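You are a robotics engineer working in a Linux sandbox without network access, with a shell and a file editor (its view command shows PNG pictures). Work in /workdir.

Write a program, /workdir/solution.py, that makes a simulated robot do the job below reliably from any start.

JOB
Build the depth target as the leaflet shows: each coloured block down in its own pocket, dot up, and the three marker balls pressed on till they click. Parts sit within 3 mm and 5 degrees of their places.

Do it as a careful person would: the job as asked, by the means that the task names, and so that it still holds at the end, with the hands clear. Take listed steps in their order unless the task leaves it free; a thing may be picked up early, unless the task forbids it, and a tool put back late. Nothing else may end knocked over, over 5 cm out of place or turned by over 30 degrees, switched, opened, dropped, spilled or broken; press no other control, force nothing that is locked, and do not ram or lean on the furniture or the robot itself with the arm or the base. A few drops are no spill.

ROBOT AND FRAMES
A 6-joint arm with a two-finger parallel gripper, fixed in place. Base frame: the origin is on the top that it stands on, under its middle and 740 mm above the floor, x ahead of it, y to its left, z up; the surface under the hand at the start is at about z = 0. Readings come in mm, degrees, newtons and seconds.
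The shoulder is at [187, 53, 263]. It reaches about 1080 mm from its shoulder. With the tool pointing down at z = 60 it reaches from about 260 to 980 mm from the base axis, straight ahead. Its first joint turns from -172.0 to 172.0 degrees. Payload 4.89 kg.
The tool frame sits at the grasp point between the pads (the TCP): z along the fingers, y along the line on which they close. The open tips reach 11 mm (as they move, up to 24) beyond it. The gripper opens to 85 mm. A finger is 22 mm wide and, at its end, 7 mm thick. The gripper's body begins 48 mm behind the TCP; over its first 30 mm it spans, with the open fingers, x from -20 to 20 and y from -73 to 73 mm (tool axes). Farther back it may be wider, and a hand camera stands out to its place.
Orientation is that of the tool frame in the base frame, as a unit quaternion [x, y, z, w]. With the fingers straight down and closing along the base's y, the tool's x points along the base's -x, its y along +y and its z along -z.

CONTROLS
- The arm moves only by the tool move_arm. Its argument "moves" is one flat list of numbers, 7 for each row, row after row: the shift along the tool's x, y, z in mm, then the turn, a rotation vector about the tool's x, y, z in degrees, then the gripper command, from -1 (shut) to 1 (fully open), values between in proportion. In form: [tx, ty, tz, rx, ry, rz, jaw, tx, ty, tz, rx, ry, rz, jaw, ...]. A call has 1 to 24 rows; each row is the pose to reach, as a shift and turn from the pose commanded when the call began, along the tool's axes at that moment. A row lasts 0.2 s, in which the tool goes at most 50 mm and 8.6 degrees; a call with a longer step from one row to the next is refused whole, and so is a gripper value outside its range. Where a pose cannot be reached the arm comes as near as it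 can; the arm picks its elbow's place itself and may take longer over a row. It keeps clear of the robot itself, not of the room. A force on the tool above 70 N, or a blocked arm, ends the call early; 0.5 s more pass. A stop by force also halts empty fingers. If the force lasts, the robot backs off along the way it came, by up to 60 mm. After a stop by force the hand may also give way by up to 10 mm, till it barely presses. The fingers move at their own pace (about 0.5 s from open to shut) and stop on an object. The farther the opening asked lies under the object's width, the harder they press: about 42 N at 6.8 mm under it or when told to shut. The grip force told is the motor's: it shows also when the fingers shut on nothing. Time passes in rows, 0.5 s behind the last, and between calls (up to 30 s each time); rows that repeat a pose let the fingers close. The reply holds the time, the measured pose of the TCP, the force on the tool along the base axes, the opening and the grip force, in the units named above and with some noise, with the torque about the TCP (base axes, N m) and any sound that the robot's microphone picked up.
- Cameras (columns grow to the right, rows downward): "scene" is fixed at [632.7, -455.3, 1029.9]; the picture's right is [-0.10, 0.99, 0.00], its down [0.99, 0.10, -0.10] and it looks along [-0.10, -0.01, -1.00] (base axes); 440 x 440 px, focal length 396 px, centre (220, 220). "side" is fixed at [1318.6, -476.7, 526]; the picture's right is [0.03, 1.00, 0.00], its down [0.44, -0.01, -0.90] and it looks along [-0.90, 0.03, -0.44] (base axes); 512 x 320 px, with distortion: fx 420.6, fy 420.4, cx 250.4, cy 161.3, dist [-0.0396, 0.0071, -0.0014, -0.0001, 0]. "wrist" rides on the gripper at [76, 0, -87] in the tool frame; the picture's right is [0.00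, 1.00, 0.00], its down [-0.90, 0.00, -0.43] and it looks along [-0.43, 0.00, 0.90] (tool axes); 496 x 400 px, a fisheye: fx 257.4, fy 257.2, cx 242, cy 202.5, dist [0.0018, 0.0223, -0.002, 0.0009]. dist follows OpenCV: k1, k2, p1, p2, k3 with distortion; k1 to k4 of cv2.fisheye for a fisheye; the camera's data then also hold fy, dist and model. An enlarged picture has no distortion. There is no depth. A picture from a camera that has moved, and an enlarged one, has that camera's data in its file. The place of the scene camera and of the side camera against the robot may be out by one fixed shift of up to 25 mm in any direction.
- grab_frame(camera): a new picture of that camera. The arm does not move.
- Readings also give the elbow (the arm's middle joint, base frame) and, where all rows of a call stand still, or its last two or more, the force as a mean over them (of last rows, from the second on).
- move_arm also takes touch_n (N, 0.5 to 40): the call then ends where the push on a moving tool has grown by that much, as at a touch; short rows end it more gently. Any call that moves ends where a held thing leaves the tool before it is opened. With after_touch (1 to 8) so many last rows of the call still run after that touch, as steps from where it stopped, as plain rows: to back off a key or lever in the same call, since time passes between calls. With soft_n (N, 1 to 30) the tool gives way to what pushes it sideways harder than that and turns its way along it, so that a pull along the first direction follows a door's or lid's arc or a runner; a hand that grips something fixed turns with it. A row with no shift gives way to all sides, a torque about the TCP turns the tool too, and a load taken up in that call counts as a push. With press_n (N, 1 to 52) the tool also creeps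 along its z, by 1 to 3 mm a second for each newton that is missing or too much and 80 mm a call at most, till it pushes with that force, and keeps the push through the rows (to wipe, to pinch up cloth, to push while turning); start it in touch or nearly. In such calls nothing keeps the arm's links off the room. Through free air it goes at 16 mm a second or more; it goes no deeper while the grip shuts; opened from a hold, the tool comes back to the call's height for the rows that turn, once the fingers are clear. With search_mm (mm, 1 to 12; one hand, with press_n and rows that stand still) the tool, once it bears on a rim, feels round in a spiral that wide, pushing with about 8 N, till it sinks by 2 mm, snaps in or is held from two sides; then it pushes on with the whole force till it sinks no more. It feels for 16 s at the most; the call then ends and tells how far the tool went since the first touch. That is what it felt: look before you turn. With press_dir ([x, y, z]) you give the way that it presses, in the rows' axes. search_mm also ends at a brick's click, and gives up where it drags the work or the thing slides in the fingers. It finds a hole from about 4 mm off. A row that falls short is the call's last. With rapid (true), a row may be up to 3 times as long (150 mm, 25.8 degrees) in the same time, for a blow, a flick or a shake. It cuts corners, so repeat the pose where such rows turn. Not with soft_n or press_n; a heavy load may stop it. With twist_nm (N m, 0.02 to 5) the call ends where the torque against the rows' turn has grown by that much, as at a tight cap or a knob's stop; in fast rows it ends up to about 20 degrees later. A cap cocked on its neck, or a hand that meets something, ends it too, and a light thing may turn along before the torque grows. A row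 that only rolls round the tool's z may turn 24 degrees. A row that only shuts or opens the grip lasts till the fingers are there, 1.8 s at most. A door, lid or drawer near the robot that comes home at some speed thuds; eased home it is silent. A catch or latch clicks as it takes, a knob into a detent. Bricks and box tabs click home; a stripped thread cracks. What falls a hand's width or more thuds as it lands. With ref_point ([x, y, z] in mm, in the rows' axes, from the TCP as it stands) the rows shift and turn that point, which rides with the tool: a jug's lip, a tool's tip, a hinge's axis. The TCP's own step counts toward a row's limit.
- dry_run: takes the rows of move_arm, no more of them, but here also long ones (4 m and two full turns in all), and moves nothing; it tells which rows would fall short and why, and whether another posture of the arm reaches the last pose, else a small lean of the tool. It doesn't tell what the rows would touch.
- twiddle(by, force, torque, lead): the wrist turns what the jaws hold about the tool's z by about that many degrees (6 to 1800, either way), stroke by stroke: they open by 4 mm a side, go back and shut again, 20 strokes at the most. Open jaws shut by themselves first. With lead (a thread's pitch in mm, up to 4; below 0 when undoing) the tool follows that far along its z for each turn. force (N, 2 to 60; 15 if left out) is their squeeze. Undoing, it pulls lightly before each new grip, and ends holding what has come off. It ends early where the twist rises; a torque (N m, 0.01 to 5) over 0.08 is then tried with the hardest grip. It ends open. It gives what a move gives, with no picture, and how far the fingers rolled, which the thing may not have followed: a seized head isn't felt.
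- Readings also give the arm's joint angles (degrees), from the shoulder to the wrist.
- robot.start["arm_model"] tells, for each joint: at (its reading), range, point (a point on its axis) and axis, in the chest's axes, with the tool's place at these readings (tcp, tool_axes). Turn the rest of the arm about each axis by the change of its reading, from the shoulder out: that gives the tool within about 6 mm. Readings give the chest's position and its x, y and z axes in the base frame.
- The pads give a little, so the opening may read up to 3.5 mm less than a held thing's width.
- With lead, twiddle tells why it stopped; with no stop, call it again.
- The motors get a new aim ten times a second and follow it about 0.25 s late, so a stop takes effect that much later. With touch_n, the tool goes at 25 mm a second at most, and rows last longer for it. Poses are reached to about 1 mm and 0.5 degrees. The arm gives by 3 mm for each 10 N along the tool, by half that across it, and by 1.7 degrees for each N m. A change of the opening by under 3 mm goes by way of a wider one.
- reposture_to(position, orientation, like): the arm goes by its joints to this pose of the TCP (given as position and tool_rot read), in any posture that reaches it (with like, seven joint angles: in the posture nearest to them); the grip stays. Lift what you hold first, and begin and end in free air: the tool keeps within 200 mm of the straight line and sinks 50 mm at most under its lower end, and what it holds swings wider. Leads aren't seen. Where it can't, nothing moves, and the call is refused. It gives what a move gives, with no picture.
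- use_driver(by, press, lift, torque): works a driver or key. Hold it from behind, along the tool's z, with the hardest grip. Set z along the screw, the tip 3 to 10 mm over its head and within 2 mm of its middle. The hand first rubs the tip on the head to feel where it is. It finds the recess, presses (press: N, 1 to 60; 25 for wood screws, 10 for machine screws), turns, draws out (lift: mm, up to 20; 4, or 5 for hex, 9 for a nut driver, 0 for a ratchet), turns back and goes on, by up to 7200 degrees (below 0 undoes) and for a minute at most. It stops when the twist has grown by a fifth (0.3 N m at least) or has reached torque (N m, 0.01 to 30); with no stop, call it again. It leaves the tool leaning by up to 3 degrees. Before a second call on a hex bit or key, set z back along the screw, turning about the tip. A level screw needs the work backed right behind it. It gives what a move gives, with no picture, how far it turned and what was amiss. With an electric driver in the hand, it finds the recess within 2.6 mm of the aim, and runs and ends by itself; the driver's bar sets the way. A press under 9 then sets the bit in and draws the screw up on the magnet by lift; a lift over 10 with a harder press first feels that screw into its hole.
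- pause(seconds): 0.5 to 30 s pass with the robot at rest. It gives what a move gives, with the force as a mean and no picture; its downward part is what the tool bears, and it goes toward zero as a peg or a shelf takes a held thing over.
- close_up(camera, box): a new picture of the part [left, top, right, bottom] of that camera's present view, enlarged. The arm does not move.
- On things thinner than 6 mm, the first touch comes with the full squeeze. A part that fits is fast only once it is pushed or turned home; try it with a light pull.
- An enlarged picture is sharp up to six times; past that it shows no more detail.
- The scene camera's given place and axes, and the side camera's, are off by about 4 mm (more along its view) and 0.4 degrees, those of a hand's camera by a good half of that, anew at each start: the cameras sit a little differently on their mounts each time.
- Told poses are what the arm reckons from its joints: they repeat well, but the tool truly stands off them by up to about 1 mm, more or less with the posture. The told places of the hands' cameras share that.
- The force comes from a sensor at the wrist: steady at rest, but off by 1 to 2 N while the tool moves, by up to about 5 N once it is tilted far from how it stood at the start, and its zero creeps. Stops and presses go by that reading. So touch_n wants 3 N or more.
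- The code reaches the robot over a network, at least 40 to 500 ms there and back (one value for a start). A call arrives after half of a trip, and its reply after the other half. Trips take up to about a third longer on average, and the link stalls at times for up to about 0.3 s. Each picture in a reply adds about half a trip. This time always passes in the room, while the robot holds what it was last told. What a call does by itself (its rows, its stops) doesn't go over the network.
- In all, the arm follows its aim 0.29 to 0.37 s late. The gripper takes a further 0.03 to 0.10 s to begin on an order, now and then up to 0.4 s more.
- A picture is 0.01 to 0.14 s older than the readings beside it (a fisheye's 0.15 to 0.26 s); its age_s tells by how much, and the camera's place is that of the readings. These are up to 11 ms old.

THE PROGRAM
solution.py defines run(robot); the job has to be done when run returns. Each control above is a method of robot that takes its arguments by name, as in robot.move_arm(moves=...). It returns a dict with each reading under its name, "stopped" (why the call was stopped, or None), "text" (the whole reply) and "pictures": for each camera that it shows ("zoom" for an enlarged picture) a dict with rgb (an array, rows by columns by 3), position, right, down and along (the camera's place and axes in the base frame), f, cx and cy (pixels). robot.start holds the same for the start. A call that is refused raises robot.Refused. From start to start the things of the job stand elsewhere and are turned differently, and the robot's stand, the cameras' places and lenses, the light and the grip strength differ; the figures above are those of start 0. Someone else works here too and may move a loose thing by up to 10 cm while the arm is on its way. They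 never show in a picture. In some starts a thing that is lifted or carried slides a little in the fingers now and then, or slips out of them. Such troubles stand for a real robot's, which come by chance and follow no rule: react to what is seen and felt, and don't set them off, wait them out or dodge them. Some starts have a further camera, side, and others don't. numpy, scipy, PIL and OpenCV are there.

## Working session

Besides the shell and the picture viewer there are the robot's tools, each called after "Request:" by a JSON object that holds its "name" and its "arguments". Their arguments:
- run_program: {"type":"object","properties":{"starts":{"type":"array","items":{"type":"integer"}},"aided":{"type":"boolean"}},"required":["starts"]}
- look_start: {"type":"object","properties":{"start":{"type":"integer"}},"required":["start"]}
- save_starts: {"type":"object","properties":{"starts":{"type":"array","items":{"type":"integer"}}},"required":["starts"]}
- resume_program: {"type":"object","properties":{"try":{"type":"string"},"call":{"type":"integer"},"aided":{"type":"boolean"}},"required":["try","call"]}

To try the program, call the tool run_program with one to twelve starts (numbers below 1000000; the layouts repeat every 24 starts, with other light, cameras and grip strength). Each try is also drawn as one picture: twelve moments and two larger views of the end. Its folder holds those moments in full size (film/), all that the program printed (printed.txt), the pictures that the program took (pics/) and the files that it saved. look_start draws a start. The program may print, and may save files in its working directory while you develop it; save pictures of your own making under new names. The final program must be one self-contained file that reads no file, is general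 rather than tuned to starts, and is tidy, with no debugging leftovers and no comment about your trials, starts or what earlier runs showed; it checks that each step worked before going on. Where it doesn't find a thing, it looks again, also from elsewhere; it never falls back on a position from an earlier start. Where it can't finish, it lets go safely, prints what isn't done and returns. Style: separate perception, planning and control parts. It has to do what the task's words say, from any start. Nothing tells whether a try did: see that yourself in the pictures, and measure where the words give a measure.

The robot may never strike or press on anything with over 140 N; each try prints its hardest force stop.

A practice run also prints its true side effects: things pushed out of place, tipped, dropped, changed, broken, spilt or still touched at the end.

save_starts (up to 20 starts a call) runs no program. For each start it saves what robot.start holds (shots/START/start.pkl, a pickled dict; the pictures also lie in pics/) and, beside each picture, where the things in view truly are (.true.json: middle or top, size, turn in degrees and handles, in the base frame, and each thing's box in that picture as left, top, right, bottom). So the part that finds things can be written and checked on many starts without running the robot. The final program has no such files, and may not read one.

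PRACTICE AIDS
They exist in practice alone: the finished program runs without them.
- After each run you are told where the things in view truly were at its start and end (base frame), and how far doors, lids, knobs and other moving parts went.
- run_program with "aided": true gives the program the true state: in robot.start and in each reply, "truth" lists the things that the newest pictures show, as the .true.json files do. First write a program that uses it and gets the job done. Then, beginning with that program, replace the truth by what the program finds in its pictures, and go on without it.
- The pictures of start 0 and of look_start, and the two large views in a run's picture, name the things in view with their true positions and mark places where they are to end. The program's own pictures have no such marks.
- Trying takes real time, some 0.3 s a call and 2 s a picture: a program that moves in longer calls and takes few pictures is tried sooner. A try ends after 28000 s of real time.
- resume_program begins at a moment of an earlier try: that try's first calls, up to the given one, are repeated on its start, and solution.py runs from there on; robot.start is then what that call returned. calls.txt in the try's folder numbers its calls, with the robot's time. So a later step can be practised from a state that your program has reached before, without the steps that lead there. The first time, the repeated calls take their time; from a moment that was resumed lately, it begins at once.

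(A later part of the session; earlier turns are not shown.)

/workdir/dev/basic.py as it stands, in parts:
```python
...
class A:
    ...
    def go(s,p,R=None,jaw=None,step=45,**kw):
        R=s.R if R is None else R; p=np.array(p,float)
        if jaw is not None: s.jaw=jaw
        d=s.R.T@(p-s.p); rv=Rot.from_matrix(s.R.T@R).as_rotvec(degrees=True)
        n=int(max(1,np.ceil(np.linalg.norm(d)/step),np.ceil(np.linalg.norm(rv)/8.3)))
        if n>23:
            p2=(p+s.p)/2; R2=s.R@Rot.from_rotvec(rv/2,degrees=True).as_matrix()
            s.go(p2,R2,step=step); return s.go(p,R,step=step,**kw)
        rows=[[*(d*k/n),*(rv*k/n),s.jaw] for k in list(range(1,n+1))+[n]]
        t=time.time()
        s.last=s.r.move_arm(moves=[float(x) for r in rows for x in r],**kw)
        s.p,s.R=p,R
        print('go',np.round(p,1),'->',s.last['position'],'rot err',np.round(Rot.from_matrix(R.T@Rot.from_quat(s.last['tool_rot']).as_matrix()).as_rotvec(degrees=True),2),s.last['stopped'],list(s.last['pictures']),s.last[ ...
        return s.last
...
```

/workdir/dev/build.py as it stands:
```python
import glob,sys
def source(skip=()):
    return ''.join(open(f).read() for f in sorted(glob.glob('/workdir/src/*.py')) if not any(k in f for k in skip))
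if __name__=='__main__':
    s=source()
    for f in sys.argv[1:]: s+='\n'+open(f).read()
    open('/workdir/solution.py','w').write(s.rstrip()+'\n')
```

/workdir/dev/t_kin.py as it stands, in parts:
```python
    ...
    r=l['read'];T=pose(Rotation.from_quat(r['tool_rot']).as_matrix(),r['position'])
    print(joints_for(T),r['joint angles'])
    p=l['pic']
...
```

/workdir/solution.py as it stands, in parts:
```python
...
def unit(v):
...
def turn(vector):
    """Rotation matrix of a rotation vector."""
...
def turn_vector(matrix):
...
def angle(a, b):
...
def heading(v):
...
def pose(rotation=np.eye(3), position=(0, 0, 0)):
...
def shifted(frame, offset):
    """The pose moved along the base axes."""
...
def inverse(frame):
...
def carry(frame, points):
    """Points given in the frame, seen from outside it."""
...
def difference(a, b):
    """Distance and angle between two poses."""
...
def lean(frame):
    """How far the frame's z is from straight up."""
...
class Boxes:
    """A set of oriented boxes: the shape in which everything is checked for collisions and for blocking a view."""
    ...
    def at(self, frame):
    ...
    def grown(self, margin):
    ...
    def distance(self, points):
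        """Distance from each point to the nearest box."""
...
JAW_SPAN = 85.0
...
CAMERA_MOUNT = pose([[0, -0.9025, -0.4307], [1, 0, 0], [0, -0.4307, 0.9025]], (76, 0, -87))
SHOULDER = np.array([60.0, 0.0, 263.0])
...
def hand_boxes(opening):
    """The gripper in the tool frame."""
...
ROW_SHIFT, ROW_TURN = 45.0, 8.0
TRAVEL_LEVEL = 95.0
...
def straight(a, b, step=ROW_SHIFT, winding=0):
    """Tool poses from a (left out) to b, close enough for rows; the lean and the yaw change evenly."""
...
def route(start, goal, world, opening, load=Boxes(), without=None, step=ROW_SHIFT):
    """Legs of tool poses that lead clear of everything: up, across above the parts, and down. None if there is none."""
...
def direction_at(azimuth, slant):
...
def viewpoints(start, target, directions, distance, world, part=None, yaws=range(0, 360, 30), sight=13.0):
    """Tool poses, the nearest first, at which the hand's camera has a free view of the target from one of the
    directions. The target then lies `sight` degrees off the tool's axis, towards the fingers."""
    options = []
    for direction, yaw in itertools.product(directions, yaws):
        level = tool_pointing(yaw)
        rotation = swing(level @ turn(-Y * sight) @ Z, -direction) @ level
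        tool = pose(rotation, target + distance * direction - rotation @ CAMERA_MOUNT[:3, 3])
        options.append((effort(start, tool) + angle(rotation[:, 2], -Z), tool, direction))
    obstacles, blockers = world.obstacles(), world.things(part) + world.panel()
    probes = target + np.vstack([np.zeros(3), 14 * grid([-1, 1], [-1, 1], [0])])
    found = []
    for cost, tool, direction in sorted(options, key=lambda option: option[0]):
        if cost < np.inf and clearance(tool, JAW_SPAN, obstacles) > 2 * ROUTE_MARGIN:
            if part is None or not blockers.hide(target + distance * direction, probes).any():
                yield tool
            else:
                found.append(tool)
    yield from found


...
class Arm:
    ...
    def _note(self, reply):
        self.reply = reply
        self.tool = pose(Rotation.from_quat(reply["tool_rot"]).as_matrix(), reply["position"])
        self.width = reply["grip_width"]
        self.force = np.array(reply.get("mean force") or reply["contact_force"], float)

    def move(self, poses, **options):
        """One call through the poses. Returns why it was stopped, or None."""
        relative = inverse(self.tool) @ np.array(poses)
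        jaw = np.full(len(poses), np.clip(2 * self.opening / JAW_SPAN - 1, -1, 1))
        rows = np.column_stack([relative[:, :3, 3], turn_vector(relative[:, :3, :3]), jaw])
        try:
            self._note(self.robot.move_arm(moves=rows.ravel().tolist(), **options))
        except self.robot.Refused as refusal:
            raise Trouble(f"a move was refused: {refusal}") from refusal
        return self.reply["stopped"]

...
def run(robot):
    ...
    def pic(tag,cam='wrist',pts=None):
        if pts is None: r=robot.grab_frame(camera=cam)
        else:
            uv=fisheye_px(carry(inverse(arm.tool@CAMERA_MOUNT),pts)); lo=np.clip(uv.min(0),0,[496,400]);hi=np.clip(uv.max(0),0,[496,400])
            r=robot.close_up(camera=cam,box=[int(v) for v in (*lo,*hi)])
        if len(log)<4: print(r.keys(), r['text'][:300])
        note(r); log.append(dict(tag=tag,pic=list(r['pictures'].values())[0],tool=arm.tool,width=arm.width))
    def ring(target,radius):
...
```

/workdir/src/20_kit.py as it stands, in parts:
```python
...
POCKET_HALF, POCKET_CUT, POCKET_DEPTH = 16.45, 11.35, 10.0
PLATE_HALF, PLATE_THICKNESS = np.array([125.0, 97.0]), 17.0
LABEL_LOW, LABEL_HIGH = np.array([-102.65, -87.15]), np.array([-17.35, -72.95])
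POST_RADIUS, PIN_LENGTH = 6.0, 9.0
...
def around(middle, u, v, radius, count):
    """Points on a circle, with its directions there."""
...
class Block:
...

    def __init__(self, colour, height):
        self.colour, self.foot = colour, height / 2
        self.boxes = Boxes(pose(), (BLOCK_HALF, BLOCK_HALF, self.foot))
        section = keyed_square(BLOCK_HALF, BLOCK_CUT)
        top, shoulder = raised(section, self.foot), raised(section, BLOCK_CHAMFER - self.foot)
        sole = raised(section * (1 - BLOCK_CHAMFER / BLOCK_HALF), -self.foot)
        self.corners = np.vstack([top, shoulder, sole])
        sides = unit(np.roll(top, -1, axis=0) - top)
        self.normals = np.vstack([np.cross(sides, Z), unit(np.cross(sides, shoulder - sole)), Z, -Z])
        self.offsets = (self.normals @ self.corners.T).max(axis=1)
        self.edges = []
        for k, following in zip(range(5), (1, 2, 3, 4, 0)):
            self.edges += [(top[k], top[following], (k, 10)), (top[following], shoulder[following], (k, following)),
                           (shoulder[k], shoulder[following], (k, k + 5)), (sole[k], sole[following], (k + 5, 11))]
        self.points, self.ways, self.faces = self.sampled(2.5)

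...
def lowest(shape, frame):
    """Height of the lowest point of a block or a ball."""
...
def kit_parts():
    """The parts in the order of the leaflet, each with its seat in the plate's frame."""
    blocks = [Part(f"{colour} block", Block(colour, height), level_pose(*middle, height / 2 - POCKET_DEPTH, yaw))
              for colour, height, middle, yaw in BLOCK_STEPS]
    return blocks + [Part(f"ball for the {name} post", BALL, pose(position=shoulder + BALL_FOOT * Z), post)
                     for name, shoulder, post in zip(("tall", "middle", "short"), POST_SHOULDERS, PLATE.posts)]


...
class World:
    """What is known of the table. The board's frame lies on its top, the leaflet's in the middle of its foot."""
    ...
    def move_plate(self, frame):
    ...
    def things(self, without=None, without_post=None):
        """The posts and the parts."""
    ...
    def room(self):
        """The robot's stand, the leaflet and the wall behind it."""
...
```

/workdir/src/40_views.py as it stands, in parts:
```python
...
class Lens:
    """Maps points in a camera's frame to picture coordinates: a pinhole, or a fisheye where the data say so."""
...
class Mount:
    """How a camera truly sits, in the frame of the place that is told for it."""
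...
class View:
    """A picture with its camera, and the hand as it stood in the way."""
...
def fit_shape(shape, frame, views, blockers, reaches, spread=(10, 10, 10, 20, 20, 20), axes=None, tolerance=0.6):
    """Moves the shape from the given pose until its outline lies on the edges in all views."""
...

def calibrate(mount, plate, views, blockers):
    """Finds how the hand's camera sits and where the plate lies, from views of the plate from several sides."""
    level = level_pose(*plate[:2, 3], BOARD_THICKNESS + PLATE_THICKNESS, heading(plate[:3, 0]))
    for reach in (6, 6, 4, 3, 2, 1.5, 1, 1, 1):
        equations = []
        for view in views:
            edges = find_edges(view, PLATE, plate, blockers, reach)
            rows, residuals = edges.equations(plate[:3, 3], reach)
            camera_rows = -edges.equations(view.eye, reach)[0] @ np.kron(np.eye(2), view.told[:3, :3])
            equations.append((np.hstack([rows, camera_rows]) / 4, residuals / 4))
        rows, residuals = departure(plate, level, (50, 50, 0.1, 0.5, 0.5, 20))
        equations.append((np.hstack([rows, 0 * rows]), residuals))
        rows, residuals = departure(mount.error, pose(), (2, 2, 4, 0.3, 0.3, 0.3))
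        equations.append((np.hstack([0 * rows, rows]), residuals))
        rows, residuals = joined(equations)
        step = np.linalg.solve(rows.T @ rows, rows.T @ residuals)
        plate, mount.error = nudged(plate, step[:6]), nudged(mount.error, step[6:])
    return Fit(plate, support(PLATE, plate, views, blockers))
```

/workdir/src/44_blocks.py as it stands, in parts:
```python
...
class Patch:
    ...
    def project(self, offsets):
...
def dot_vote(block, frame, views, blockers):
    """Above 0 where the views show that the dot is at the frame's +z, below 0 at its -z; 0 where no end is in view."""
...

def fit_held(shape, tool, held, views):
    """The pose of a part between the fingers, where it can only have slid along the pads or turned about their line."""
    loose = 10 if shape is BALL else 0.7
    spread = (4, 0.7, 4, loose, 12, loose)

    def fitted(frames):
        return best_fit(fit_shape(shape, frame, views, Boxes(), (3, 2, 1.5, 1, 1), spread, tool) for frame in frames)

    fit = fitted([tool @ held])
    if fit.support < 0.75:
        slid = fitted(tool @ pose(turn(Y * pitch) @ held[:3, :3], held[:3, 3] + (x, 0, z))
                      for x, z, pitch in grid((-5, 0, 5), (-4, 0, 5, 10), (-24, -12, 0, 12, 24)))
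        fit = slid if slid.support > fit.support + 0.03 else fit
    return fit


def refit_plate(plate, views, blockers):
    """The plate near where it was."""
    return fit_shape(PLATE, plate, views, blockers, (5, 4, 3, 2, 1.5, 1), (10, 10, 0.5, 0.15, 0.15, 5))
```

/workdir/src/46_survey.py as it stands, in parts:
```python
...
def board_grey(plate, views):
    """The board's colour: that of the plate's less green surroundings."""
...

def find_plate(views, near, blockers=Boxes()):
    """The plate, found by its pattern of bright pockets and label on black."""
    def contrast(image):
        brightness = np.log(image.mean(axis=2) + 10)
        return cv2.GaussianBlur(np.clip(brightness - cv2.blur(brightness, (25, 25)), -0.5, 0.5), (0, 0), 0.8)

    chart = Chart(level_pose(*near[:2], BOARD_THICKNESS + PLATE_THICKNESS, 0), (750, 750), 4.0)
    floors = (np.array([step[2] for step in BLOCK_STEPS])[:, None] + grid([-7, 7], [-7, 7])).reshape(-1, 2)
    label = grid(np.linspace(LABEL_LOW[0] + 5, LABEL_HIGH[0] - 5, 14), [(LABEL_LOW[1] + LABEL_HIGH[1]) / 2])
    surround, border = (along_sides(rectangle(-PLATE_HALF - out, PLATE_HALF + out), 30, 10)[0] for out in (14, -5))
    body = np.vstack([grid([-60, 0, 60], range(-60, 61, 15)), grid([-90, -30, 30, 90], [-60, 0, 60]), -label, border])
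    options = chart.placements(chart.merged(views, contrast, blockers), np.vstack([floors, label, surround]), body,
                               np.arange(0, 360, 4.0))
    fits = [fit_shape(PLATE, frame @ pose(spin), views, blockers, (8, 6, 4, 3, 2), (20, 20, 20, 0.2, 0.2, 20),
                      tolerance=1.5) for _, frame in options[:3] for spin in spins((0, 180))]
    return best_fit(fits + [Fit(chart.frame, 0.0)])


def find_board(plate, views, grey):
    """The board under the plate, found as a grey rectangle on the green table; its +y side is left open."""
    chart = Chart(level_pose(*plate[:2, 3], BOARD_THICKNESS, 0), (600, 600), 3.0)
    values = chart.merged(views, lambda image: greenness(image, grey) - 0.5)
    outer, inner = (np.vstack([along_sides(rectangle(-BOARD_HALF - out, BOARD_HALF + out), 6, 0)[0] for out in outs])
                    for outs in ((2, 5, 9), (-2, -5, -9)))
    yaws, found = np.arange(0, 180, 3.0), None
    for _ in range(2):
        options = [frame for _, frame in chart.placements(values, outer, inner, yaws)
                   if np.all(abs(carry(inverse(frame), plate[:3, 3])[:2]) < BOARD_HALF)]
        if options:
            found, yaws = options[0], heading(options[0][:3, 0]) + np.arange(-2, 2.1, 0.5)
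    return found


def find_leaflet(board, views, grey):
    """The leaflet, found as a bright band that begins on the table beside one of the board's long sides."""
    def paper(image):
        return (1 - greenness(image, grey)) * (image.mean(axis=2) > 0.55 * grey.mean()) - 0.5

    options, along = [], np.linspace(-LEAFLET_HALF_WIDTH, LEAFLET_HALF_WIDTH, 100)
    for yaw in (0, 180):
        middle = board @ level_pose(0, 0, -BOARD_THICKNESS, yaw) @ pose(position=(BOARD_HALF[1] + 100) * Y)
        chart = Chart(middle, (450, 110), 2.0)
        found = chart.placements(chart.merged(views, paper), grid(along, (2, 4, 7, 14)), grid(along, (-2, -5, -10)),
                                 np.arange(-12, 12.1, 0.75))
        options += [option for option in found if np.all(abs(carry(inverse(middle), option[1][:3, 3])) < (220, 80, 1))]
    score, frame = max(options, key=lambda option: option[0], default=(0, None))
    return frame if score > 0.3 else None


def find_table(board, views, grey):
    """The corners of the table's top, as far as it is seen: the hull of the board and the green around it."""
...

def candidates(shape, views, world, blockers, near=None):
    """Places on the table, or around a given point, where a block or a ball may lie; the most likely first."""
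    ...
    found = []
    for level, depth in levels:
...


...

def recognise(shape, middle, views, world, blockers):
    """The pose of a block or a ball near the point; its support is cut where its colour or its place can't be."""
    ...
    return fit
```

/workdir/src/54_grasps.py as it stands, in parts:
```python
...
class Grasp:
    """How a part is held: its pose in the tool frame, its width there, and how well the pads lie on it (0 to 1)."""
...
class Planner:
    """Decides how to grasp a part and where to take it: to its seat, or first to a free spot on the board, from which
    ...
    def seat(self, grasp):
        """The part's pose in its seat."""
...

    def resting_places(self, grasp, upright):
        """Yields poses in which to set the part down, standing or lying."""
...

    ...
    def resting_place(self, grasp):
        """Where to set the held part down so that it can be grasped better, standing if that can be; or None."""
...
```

```bash
cd /workdir && cat > src/60_control.py <<'E'


# ======================================================================================================================
# Control: the arm
# ======================================================================================================================

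MAX_ROWS = 24


class Trouble(Exception):
    """A step didn't work; the text says how."""


def backed(tool, distance):
    """The tool's pose drawn back along its fingers."""
    return shifted(tool, -distance * tool[:3, 2])


class Arm:
    """The robot's controls in terms of poses. Rows are reckoned from the measured pose, so errors don't add up."""

    def __init__(self, robot, world):
        self.robot, self.world = robot, world
        self.opening, self.part, self.grasp = JAW_SPAN, None, None
        self._note(robot.start)

    def _note(self, reply):
        self.reply = reply
        self.tool = pose(Rotation.from_quat(reply["tool_rot"]).as_matrix(), reply["position"])
        self.width = max(0, min(round(reply["grip_width"]), JAW_SPAN))

    @property
    def load(self):
        """The held part in the tool frame."""
        return Boxes() if self.part is None else self.part.shape.boxes.at(self.grasp.held)

    def move(self, poses, **options):
        """One call through the poses. Returns why it was stopped, or None."""
        relative = inverse(self.tool) @ np.array(poses)
        jaw = np.full(len(poses), np.clip(2 * self.opening / JAW_SPAN - 1, -1, 1))
        rows = np.column_stack([relative[:, :3, 3], turn_vector(relative[:, :3, :3]), jaw])
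        try:
            self._note(self.robot.move_arm(moves=rows.ravel().tolist(), **options))
        except self.robot.Refused as refusal:
            raise Trouble(f"a move was refused: {refusal}") from refusal
        if self.part is not None and self.opening == 0 and self.width < self.grasp.width / 2:
            self.part = None
            raise Trouble("it slipped out of the fingers")
        return self.reply["stopped"]

    def follow(self, legs):
        """Travels through free air, resting briefly at each corner."""
        poses = [tool for poses in legs for tool in poses + 2 * poses[-1:]][:-1]
        for first in range(0, len(poses), MAX_ROWS):
            stopped = self.move(poses[first:first + MAX_ROWS])
            if stopped:
                raise Trouble(f"the arm was stopped on its way: {stopped}")

    def go_straight(self, goal, step=ROW_SHIFT):
        self.follow([straight(self.tool, goal, step)])

    def travel(self, goals, opening=None):
        """Goes to the first of the goals to which there is a clear route; tells whether there was one."""
        for goal in itertools.islice(goals, 6):
            legs = route(self.tool, goal, self.world, opening or self.width, self.load, self.part)
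            if legs:
                self.follow(legs)
                return True
        return False

    def feel(self, goal, force, step):
        """Goes slowly towards the goal; tells whether a touch ended that."""
        poses = straight(self.tool, goal, step)
        return any(self.move(poses[first:first + MAX_ROWS], touch_n=force) for first in range(0, len(poses), MAX_ROWS))

    def press(self, force, direction, rows=6, **options):
        """Pushes along a direction with a force for some rows."""
        return self.move([self.tool] * rows, press_n=force, press_dir=(direction @ self.tool[:3, :3]).tolist(),
                         **options)

    def set_opening(self, opening):
        self.opening = opening
        self.move([self.tool] * 2)
E
cat > src/62_scout.py <<'E'


# ======================================================================================================================
# Control: looking
# ======================================================================================================================

LOOKOUT_LEVEL, LOOKOUT_REACH = 400.0, 400.0
SURVEY_STATIONS = ((300, 300), (100, 200), (-100, -200), (-300, -300))
PLATE_SEEN, PART_SEEN = 0.65, 0.66


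class Scout:
    """Takes the cameras where they are needed and keeps the world up to date with what they show."""

    def __init__(self, robot, arm, world):
        self.robot, self.arm, self.world = robot, arm, world
        self.mount, self.lens = Mount(), Lens(robot.start["pictures"]["wrist"])

    def _view(self, picture, with_load):
        hand = hand_boxes(self.arm.width) + (self.arm.load if with_load else Boxes())
        return View(picture, self.mount, hand.grown(2).at(self.arm.tool))

    def wide(self):
        return self._view(self.robot.grab_frame(camera="wrist")["pictures"]["wrist"], True)

    def zoom(self, target, radius, with_load=True):
        """An enlarged view of what lies within the radius of the target."""
        camera = self.arm.tool @ CAMERA_MOUNT
        sight = unit(target - camera[:3, 3])
        side = unit(np.cross(sight, camera[:3, 1]))
        pixels = self.lens.project(carry(inverse(camera), around(target, side, np.cross(sight, side), radius, 12)[0]))
        box = np.clip([pixels.min(axis=0), pixels.max(axis=0)], 0, self.lens.size).astype(int)
        if np.ptp(box, axis=0).min() < 20:
            return self.wide()
        return self._view(self.robot.close_up(camera="wrist", box=box.ravel().tolist())["pictures"]["zoom"], with_load)

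    def blockers(self, part=None):
        """What may hide the part or the plate."""
        return self.world.things(part).grown(2) + self.world.room()

    def _look_from(self, target, directions, distance, part=None, **options):
        return self.arm.travel(viewpoints(self.arm.tool, target, directions, distance, self.world, part, **options))

    def _lookout(self, azimuth):
        """Takes the hand high above the table and near the shoulder, where it hides little."""
        tool, outward = self.arm.tool, turn(Z * azimuth) @ X
        self.arm.go_straight(shifted(tool, max(0, LOOKOUT_LEVEL - tool[2, 3]) * Z))
        for turned in np.linspace(heading(tool[:3, 3] - SHOULDER), azimuth, 3)[1:]:
            outward = turn(Z * turned) @ X
            self.arm.go_straight(pose(tool[:3, :3], SHOULDER * (1, 1, 0) + LOOKOUT_REACH * outward + LOOKOUT_LEVEL * Z))

    def take_bearings(self):
        """Finds the plate, the board and the leaflet roughly."""
        first = heading(self.arm.tool[:3, 3] - SHOULDER)
        for azimuth in (first, first + 40, first - 40):
            self._lookout(azimuth)
            views = [View(self.robot.grab_frame(camera="scene")["pictures"]["scene"], Mount())]
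            plate = find_plate(views, views[0].eye)
            if plate.support > PLATE_SEEN:
                self.world.plate = shifted(plate.frame, (PLATE_LEVEL - plate.frame[2, 3]) * Z)
                if self._map_table(views):
                    return
        raise Trouble("the plate and its board were not found")

    def _map_table(self, views):
        world = self.world
        world.grey = board_grey(world.plate, views)
        board = find_board(world.plate, views, world.grey)
        if board is None:
            return False
        leaflet = find_leaflet(board, views, world.grey)
        world.board, world.leaflet = board, world.leaflet if leaflet is None else leaflet
        world.table = find_table(board, views, world.grey)
        return True

    def survey(self):
        """Enlarged and wide views of the whole table from high above."""
        board, close, wide = self.world.board, [], []
        yaw = heading(board[:3, 0])
        for station, aim in SURVEY_STATIONS:
            target = carry(board, (aim, 0, 10))
            above = carry(board, (station, 0, 500))
            for back in range(0, 400, 25):
                sight = above - target + back * board[:3, 0] * np.sign((SHOULDER - above) @ board[:3, 0])
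                if self._look_from(target, [unit(sight)], np.linalg.norm(sight), yaws=(yaw + 90, yaw - 90), sight=7):
                    break
            close.append(self.zoom(target, 275))
            if abs(station) < 200:
                wide.append(self.wide())
        return close, wide

    def _plate_views(self, yaws):
        middle = self.world.plate[:3, 3]
        return [self.zoom(middle, 150) for yaw in yaws
                if self._look_from(middle, [direction_at(yaw, 15)], 300, yaws=(yaw, yaw + 20, yaw - 20))]

    def explore(self):
        """Measures the camera's mount, the plate and the table, and finds all parts."""
        world = self.world
        close, wide = self.survey()
        for first in (0, 60):
            views = self._plate_views(range(first, 360, 120))
            plate = calibrate(self.mount, find_plate(views, world.plate[:3, 3]).frame, views, Boxes())
            if plate.support > PLATE_SEEN:
                break
        else:
            raise Trouble("the plate could not be measured")
        world.plate = plate.frame
        self._map_table(close + wide)
        self._find_parts(close)

    def _find_parts(self, views):
        """Looks for all parts whose place isn't known, the easiest first so that they don't get taken for others."""
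        missing = [part for part in self.world.parts if part.frame is None]
        for part in sorted(missing, key=lambda part: COLOURS[part.shape.colour][1] < 0.2):
            self._try_places(part, views)

    def _try_places(self, part, views, near=None):
        world, blockers = self.world, self.blockers(part)
        places = [place for place in candidates(part.shape, views, world, blockers, near)
                  if world.things(part).distance(place) > 6][:5]
        for place in places:
            fit = recognise(part.shape, place, views, world, blockers)
            if self.inspect(part, fit.frame[:3, 3] if fit.support > 0.6 else place):
                return True
        return False

    def inspect(self, part, middle):
        """Measures a part near a point from close by and from several sides; tells whether it is there."""
        views, blockers, fit = [], self.blockers(part), None
        directions = [direction_at(azimuth, 30) for azimuth in range(0, 360, 30)]
        while len(views) < 4 and self._look_from(middle, directions, 230, part):
            views.append(self.zoom(middle, 66))
            fit = recognise(part.shape, middle, views, self.world, blockers)
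            if fit.support < 0.35 and len(views) > 1:
                break
            directions = [d for d in directions if angle(d, views[-1].eye - middle) > 40]
            if fit.support > PART_SEEN:
                middle = fit.frame[:3, 3]
                if not part.is_ball and dot_vote(part.shape, fit.frame, views, blockers) == 0:
                    directions = [direction_at(heading(fit.frame[:3, 2]) + side, 45) for side in (0, 180, 25, 205)]
                elif len(views) > 1:
                    part.frame = fit.frame
                    return True
        return False

    def find(self, part):
        """Finds a part again: where it was, around there, and at last anywhere on the table."""
        old, part.frame = part.frame, None
        if old is not None:
            middle = old[:3, 3] * (1, 1, 0) + 25 * Z
            views = [self.zoom(middle, 170) for yaws in ((0, 60, 120), (180, 240, 300))
                     if self._look_from(middle, [direction_at(yaw, 12) for yaw in yaws], 350)]
            if self._try_places(part, views, middle):
                return
        if not self._try_places(part, self.survey()[0]):
            raise Trouble("it is nowhere to be seen")

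    def confirm(self, part):
        """Tells whether the part is still where it was seen, and corrects its pose by the view from here."""
        views = [self.zoom(part.frame[:3, 3], part.shape.foot + 32)]
        fit = fit_shape(part.shape, part.frame, views, self.blockers(part), (2, 1.5, 1, 1), (1, 1, 0.3, 1, 1, 2))
        there = fit.support > PART_SEEN and max(difference(fit.frame, part.frame)) < 4
        if there:
            part.frame = fit.frame
        return there

    def measure_held(self):
        """Measures how the held part sits between the fingers."""
        arm = self.arm
        frame = arm.tool @ arm.grasp.held
        views = [self.zoom(frame[:3, 3], arm.part.shape.foot + 28, with_load=False)]
        fit = fit_held(arm.part.shape, arm.tool, arm.grasp.held, views)
        if fit.support > 0.5:
            arm.grasp = Grasp(inverse(arm.tool) @ fit.frame, arm.grasp.width, arm.grasp.hold)

    def check_plate(self):
        """Corrects the plate's pose by the view from here; tells whether it was still about where it had been."""
        world = self.world
        fit = refit_plate(world.plate, [self.zoom(world.plate[:3, 3], 150)], self.blockers(self.arm.part))
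        if fit.support > PLATE_SEEN:
            world.move_plate(fit.frame)
        return fit.support > PLATE_SEEN

    def find_plate_again(self):
        views = self._plate_views((0, 120, 240))
        fit = find_plate(views, self.world.plate[:3, 3])
        if fit.support < 0.5:
            raise Trouble("the plate is no longer to be seen")
        self.world.move_plate(fit.frame)
        self.world.move_plate(refit_plate(fit.frame, views, self.blockers(self.arm.part)).frame)
E
cat > src/64_fitter.py <<'E'


# ======================================================================================================================
# Control: handling the parts
# ======================================================================================================================

HOVER = 10.0


class Fitter:
    """Picks parts up and takes them to their seats."""

    def __init__(self, arm, scout, world):
        self.arm, self.scout, self.world = arm, scout, world

    def pick(self, part):
        arm = self.arm
        for _ in range(3):
            choice = Planner(self.world, part, arm.tool).grasp()
            if choice is None:
                raise Trouble("the hand has no room to grasp it")
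            grasp, opening = choice
            arm.opening = opening
            if not arm.travel([backed(grasp.tool(part.frame), APPROACH)], opening):
                raise Trouble("there is no clear way to it")
            if self.scout.confirm(part):
                break
            self.scout.find(part)
        else:
            raise Trouble("it isn't where it seemed to be")
        tool = grasp.tool(part.frame)
        arm.go_straight(backed(tool, APPROACH - 10))
        if arm.feel(tool, 5, 5):
            raise Trouble("the hand met something on its way down")
        arm.set_opening(0)
        if not -5 < arm.width - grasp.width < 2:
            raise Trouble(f"the fingers closed to {arm.width} mm instead of {grasp.width:.0f}")
        arm.part, arm.grasp = part, grasp
        arm.go_straight(shifted(arm.tool, LIFT * Z), 12)
        self.scout.measure_held()

    def release(self):
        """Lets go and draws the hand back."""
        arm = self.arm
        arm.part.frame, arm.part = arm.tool @ arm.grasp.held, None
        arm.set_opening(min(arm.grasp.width + TIGHT_JAW_ROOM, JAW_SPAN))
        arm.go_straight(backed(arm.tool, APPROACH), 15)

    def carry_to(self, frame, height):
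        if not self.arm.travel([shifted(self.arm.grasp.tool(frame), height * Z)]):
            raise Trouble("there is no clear way to carry it")

    def set_down(self, frame):
        arm, part = self.arm, self.arm.part
        self.carry_to(frame, LIFT)
        self.scout.measure_held()
        arm.feel(shifted(arm.grasp.tool(frame), -4 * Z), 3, 2)
        self.release()
        part.laid = lean(frame) > 45
        if not self.scout.inspect(part, part.frame[:3, 3]):
            self.scout.find(part)

    def _hover(self, seat, entry):
        """Takes the held part just above its seat, which is given in the plate's frame and entered from so high."""
        arm, world = self.arm, self.world
        for _ in range(3):
            frame = world.plate @ seat
            self.carry_to(frame, TRAVEL_LEVEL - lowest(arm.part.shape, frame))
            if self.scout.check_plate():
                break
            self.scout.find_plate_again()
        self.scout.measure_held()
        above = pose(position=(entry + HOVER) * Z) @ seat
        arm.go_straight(shifted(arm.grasp.tool(world.plate @ above), (arm.tool[2, 3] - 10 - arm.grasp.tool(world.plate @ above)[2, 3]) * Z))
        if arm.feel(arm.grasp.tool(world.plate @ above), 5, 5):
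            raise Trouble("it met something on its way down")
        self.scout.check_plate()
        self.scout.measure_held()
        arm.go_straight(arm.grasp.tool(world.plate @ pose(position=(entry + HOVER - 4) * Z) @ seat))

    def _height(self, seat):
        """How far the held part is above its seat."""
        return (inverse(self.world.plate) @ self.arm.tool @ self.arm.grasp.held)[2, 3] - seat[2, 3]

    def insert_block(self, seat):
        arm, down = self.arm, -self.world.plate[:3, 2]
        self._hover(seat, POCKET_DEPTH)
        arm.feel(shifted(arm.tool, (self._height(seat) + 4) * down), 6, 1.5)
        if self._height(seat) > 2.5:
            arm.press(12, down, search_mm=3)
        if self._height(seat) > 2.5:
            raise Trouble("it didn't go down into its pocket")
        self.release()

    def press_ball(self, seat):
        arm, down = self.arm, -self.world.plate[:3, 2]
        self._hover(seat, PIN_LENGTH)
        arm.feel(shifted(arm.tool, (self._height(seat) + 4) * down), 5, 1.5)
        arm.press(30, down, search_mm=4)
        if self._height(seat) > 2.5:
            raise Trouble("it didn't go down onto its post")
        self.release()

    def fit(self, part):
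        """Takes a part to its seat, by way of the board where it first has to be turned."""
        for _ in range(5):
            self.pick(part)
            planner = Planner(self.world, part, self.arm.tool)
            frame = planner.seat(self.arm.grasp)[1]
            if frame is not None:
                (self.press_ball if part.is_ball else self.insert_block)(inverse(self.world.plate) @ frame)
                part.fitted = True
                return
            frame = planner.resting_place(self.arm.grasp)
            if frame is None:
                raise Trouble("there is no place to set it down")
            self.set_down(frame)
        raise Trouble("it could not be turned upright")
E
cat > src/70_job.py <<'E'


# ======================================================================================================================
# The job
# ======================================================================================================================


def run(robot):
    world = World()
    arm = Arm(robot, world)
    scout = Scout(robot, arm, world)
    fitter = Fitter(arm, scout, world)
    try:
        scout.take_bearings()
        scout.explore()
        for part in world.parts:
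            if part.frame is None:
                scout.find(part)
            fitter.fit(part)
    except Trouble as trouble:
        print("Trouble:", trouble)
    left = [part.name for part in world.parts if not part.fitted]
    print("Not done: " + ", ".join(left) if left else "All parts are fitted.")
E
sed -i 's/^PLATE_HALF, PLATE_THICKNESS = np.array(\[125.0, 97.0\]), 17.0/PLATE_HALF, PLATE_THICKNESS, PLATE_LEVEL = np.array([125.0, 97.0]), 17.0, 27.0/' src/20_kit.py
sed -i 's/BOARD_THICKNESS + PLATE_THICKNESS/PLATE_LEVEL/' src/*.py
cat > dev/trace.py <<'E'


import pickle as _pickle, time as _time, traceback as _tb, json as _json
_LOG = open('log.txt', 'w'); _PICS = []; _STATE = {}
def _log(*a): print(*a, file=_LOG, flush=True)
def _f(v):
    if isinstance(v, Fit): return 'Fit(%.2f %s)' % (v.support, _f(v.frame))
    if isinstance(v, Part): return v.name
    if isinstance(v, (Block, Ball)): return v.colour
    if isinstance(v, Grasp): return 'Grasp(w%.0f slant%.1f hold%.2f at %s)' % (v.width, v.slant, v.hold, v.held[:3, 3].round(1))
    if isinstance(v, np.ndarray) and v.shape == (4, 4): return '[%.1f %.1f %.1f yaw%.1f lean%.1f]' % (*v[:3, 3], heading(v[:3, 0]), lean(v))
    if isinstance(v, np.ndarray): return str(v.round(1)) if v.size < 8 else 'arr'
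    if isinstance(v, (float, np.floating)): return '%.2f' % v
    if isinstance(v, (tuple, list)): return '(' + ' '.join(_f(x) for x in v[:5]) + ')'
    if isinstance(v, View): return 'v%d' % v.number
    if isinstance(v, (str, int, bool, np.bool_, type(None))): return str(v)
    return '.'
_depth = [0]
def _traced(f, name, enter):
    def g(*a, **k):
        head = '  ' * _depth[0] + name + ' ' + ' '.join(s for s in map(_f, a) if s != '.')
        if enter: _log(head); _depth[0] += 1
        t0 = _time.process_time()
        try: r = f(*a, **k)
        except Trouble as e:
            if enter: _depth[0] -= 1
            _log('  ' * _depth[0] + name, 'TROUBLE', e); raise
        if enter:
            _depth[0] -= 1
            if r is not None: _log('  ' * _depth[0] + '  =>', _f(r))
        else: _log(head, '->', _f(r), '%.1fs' % (_time.process_time() - t0))
        return r
    return g
for _n in ('find_plate', 'find_board', 'find_leaflet', 'calibrate', 'recognise', 'fit_held', 'refit_plate', 'candidates'):
    globals()[_n] = _traced(globals()[_n], _n, False)
for _c in (Scout, Fitter):
    for _n, _m in list(vars(_c).items()):
        if callable(_m) and _n not in ('__init__', '_view', 'wide', 'zoom', 'blockers', '_look_from', '_height', 'carry_to', '_lookout'):
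            setattr(_c, _n, _traced(_m, _n, True))
for _n in ('grasp', 'resting_place'): setattr(Planner, _n, _traced(getattr(Planner, _n), 'plan.' + _n, False))
_vinit = View.__init__
def _vi(self, picture, mount, hand=Boxes()):
    _vinit(self, picture, mount, hand); self.number = len(_PICS); a = _STATE['arm']; w = a.world
    _PICS.append(dict(pic={**picture, 'rgb': cv2.imencode('.png', picture['rgb'])[1]}, hand=(hand.frames, hand.halves), tool=a.tool, width=a.width, error=mount.error.copy(),
        held=None if a.part is None else (w.parts.index(a.part), a.grasp.held), plate=w.plate, board=w.board, leaflet=w.leaflet, table=w.table, grey=w.grey,
        parts=[(p.frame, p.fitted) for p in w.parts], truth=_STATE.get('truth')))
View.__init__ = _vi
_ainit = Arm.__init__
def _ai(self, *a): _ainit(self, *a); _STATE['arm'] = self
Arm.__init__ = _ai
class _Robot:
    def __init__(self, robot): self._r = robot; self.start = robot.start; self.Refused = robot.Refused; self.n = 0
    def __getattr__(self, name):
        def call(**k):
            r = getattr(self._r, name)(**k); self.n += 1
            if r.get('pictures'): _STATE['truth'] = r.get('truth')
            else:
                opts = {a: b for a, b in k.items() if a not in ('moves', 'press_dir')}
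                extra = {a: b for a, b in r.items() if a not in ('stopped', 'text', 'time_s', 'position', 'tool_rot', 'contact_force', 'torque', 'grip_width', 'grip_force', 'joint angles', 'elbow', 'chest position', 'chest axes', 'pictures', 'truth', 'mean force')}
                plain = not (opts or r['stopped'] or extra)
                _log('  ' * _depth[0] + ('. ' if plain else '* ') + '#%d t%.0f rows%d' % (self.n, r['time_s'], len(k.get('moves', ())) // 7), opts or '', r['position'], 'F', r.get('mean force') or r['contact_force'], 'w', r['grip_width'], r['grip_force'], r['stopped'] or '', extra or '')
                if 'press_n' in opts or name != 'move_arm': _log('TEXT', r['text'][:r['text'].find('time_s')][:400].replace('\n', ' | '))
            return r
        return call
_run = run
def run(robot):
    try: _run(_Robot(robot))
    except Exception: _log(_tb.format_exc()); print(_tb.format_exc()[-600:])
    finally: _pickle.dump(_PICS, open('pics.pkl', 'wb'))
E
python dev/build.py dev/trace.py && python -c "
import ast;ast.parse(open('/workdir/solution.py').read())"; df -h /workdir | tail -1
```

```text
/dev/vda        252G  1.8G   80G   3% /
```

Request:
{"name": "run_program", "arguments": {"starts": [1,10], "aided": true}}

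```text
start 1: the program ran to its end; ended at 201 s after 97 calls; force stops 0; side effects: target white is still touched; picture: runs/009_start1/film.png
truly, at the start (base frame, mm): target plate middle [758.0, -83.0, 45.0], turned -1.0 degrees; white block middle [1013.0, -7.0, 43.0], turned 163.0 degrees; red block middle [570.0, -32.0, 37.0], turned -40.0 degrees; blue block middle [410.0, -229.0, 30.0], turned -108.0 degrees; yellow block middle [897.0, -249.0, 24.0], turned -147.0 degrees; green block middle [643.0, 83.0, 28.0], turned 124.0 degrees; purple block middle [993.0, -161.0, 22.0], turned 75.0 degrees; orange block middle [930.0, -96.0, 31.0], turned -85.0 degrees; teal block middle [379.0, 45.0, 15.0], turned 106.0 degrees; marker ball middle [595.0, 127.0, 24.0], turned 113.0 degrees; marker ball middle [662.0, -228.0, 14.0], turned 164.0 degrees; marker ball middle [714.0, -229.0, 14.0], turned 50.0 degrees; leaflet middle [684.0, -398.0, 133.0], turned 180.0 degrees; target kit board middle [735.0, -26.0, 5.0], turned -179.0 degrees
truly, at the end (base frame, mm): target plate middle [758.0, -83.0, 45.0], turned -1.0 degrees; white block middle [668.0, -56.0, 53.0], turned 0.0 degrees; red block middle [728.0, -52.0, 45.0], turned -91.0 degrees; blue block middle [410.0, -229.0, 30.0], turned -108.0 degrees; yellow block middle [897.0, -249.0, 24.0], turned -147.0 degrees; green block middle [643.0, 83.0, 28.0], turned 124.0 degrees; purple block middle [993.0, -161.0, 22.0], turned 75.0 degrees; orange block middle [930.0, -96.0, 31.0], turned -85.0 degrees; teal block middle [379.0, 45.0, 15.0], turned 106.0 degrees; marker ball middle [595.0, 127.0, 24.0], turned 113.0 degrees; marker ball middle [662.0, -228.0, 14.0],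 turned 164.0 degrees; marker ball middle [714.0, -229.0, 14.0], turned 50.0 degrees; target kit board middle [735.0, -26.0, 5.0], turned -179.0 degrees; leaflet middle [684.0, -398.0, 133.0], turned 180.0 degrees; brown mailer left front ear middle [937.0, -139.0, -193.0], turned to -0.0 degrees (shut 90.0, open 0.0); brown mailer left outer wall middle [945.0, -220.0, -193.0], turned to -0.0 degrees (shut 90.0, open 0.0)
truly, parts that move: brown mailer left front ear turns from 90 (shut) to 0 (open) degrees: -0 at the start, -0 to -0 on the way, -0 at the end; brown mailer left outer wall turns from 90 (shut) to 0 (open) degrees: -0 at the start, -0 to -0 on the way, -0 at the end; brown mailer left back ear turns from 90 (shut) to 0 (open) degrees: 0 at the start, 0 to 0 on the way, 0 at the end; brown mailer left inner wall turns from 90 (shut) to 0 (open) degrees: 0 at the start, 0 to 0 on the way, 0 at the end
Trouble: it slipped out of the fingers
Not done: white block, yellow block, blue block, purple block, green block, teal block, orange block, ball for the tall post, ball for the middle post, ball for the short post

start 10: the program ran to its end; ended at 322 s after 151 calls; force stops 0; side effects: none; picture: runs/009_start10/film.png
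truly, at the start (base frame, mm): target plate middle [602.0, -119.0, 45.0], turned 109.0 degrees; white block middle [894.0, 59.0, 43.0], turned -160.0 degrees; red block middle [428.0, -125.0, 37.0], turned -107.0 degrees; blue block middle [408.0, -220.0, 30.0], turned 44.0 degrees; yellow block middle [852.0, -127.0, 34.0], turned -177.0 degrees; green block middle [382.0, 28.0, 28.0], turned -139.0 degrees; purple block middle [922.0, -229.0, 12.0], turned -113.0 degrees; orange block middle [963.0, -99.0, 21.0], turned -118.0 degrees; teal block middle [363.0, -72.0, 25.0], turned -29.0 degrees; marker ball middle [939.0, 11.0, 14.0], turned 140.0 degrees; marker ball middle [553.0, 101.0, 24.0], turned 24.0 degrees; marker ball middle [401.0, 90.0, 24.0], turned 68.0 degrees; target kit board middle [620.0, -45.0, 5.0], turned 180.0 degrees
truly, at the end (base frame, mm): target plate middle [602.0, -119.0, 45.0], turned 109.0 degrees; white block middle [602.0, -214.0, 51.0], turned 108.0 degrees; red block middle [583.0, -157.0, 45.0], turned 18.0 degrees; blue block middle [564.0, -100.0, 48.0], turned -161.0 degrees; yellow block middle [545.0, -43.0, 42.0], turned -71.0 degrees; green block middle [382.0, 28.0, 28.0], turned -139.0 degrees; purple block middle [775.0, -182.0, 22.0], turned 174.0 degrees; orange block middle [963.0, -99.0, 21.0], turned -118.0 degrees; teal block middle [363.0, -72.0, 25.0], turned -29.0 degrees; marker ball middle [939.0, 11.0, 14.0], turned 140.0 degrees; marker ball middle [553.0, 101.0, 24.0], turned 24.0 degrees; marker ball middle [401.0, 90.0, 24.0], turned 68.0 degrees; target kit board middle [620.0, -45.0, 5.0], turned -180.0 degrees; leaflet middle [589.0, -392.0, 133.0], turned -180.0 degrees; brown mailer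 left inner wall middle [907.0, -220.0, -193.0], turned to 0.0 degrees (shut 90.0, open 0.0)
truly, parts that move: brown mailer left inner wall turns from 90 (shut) to 0 (open) degrees: 0 at the start, 0 to 0 on the way, 0 at the end
Trouble: it slipped out of the fingers
Not done: purple block, green block, teal block, orange block, ball for the tall post, ball for the middle post, ball for the short post
```

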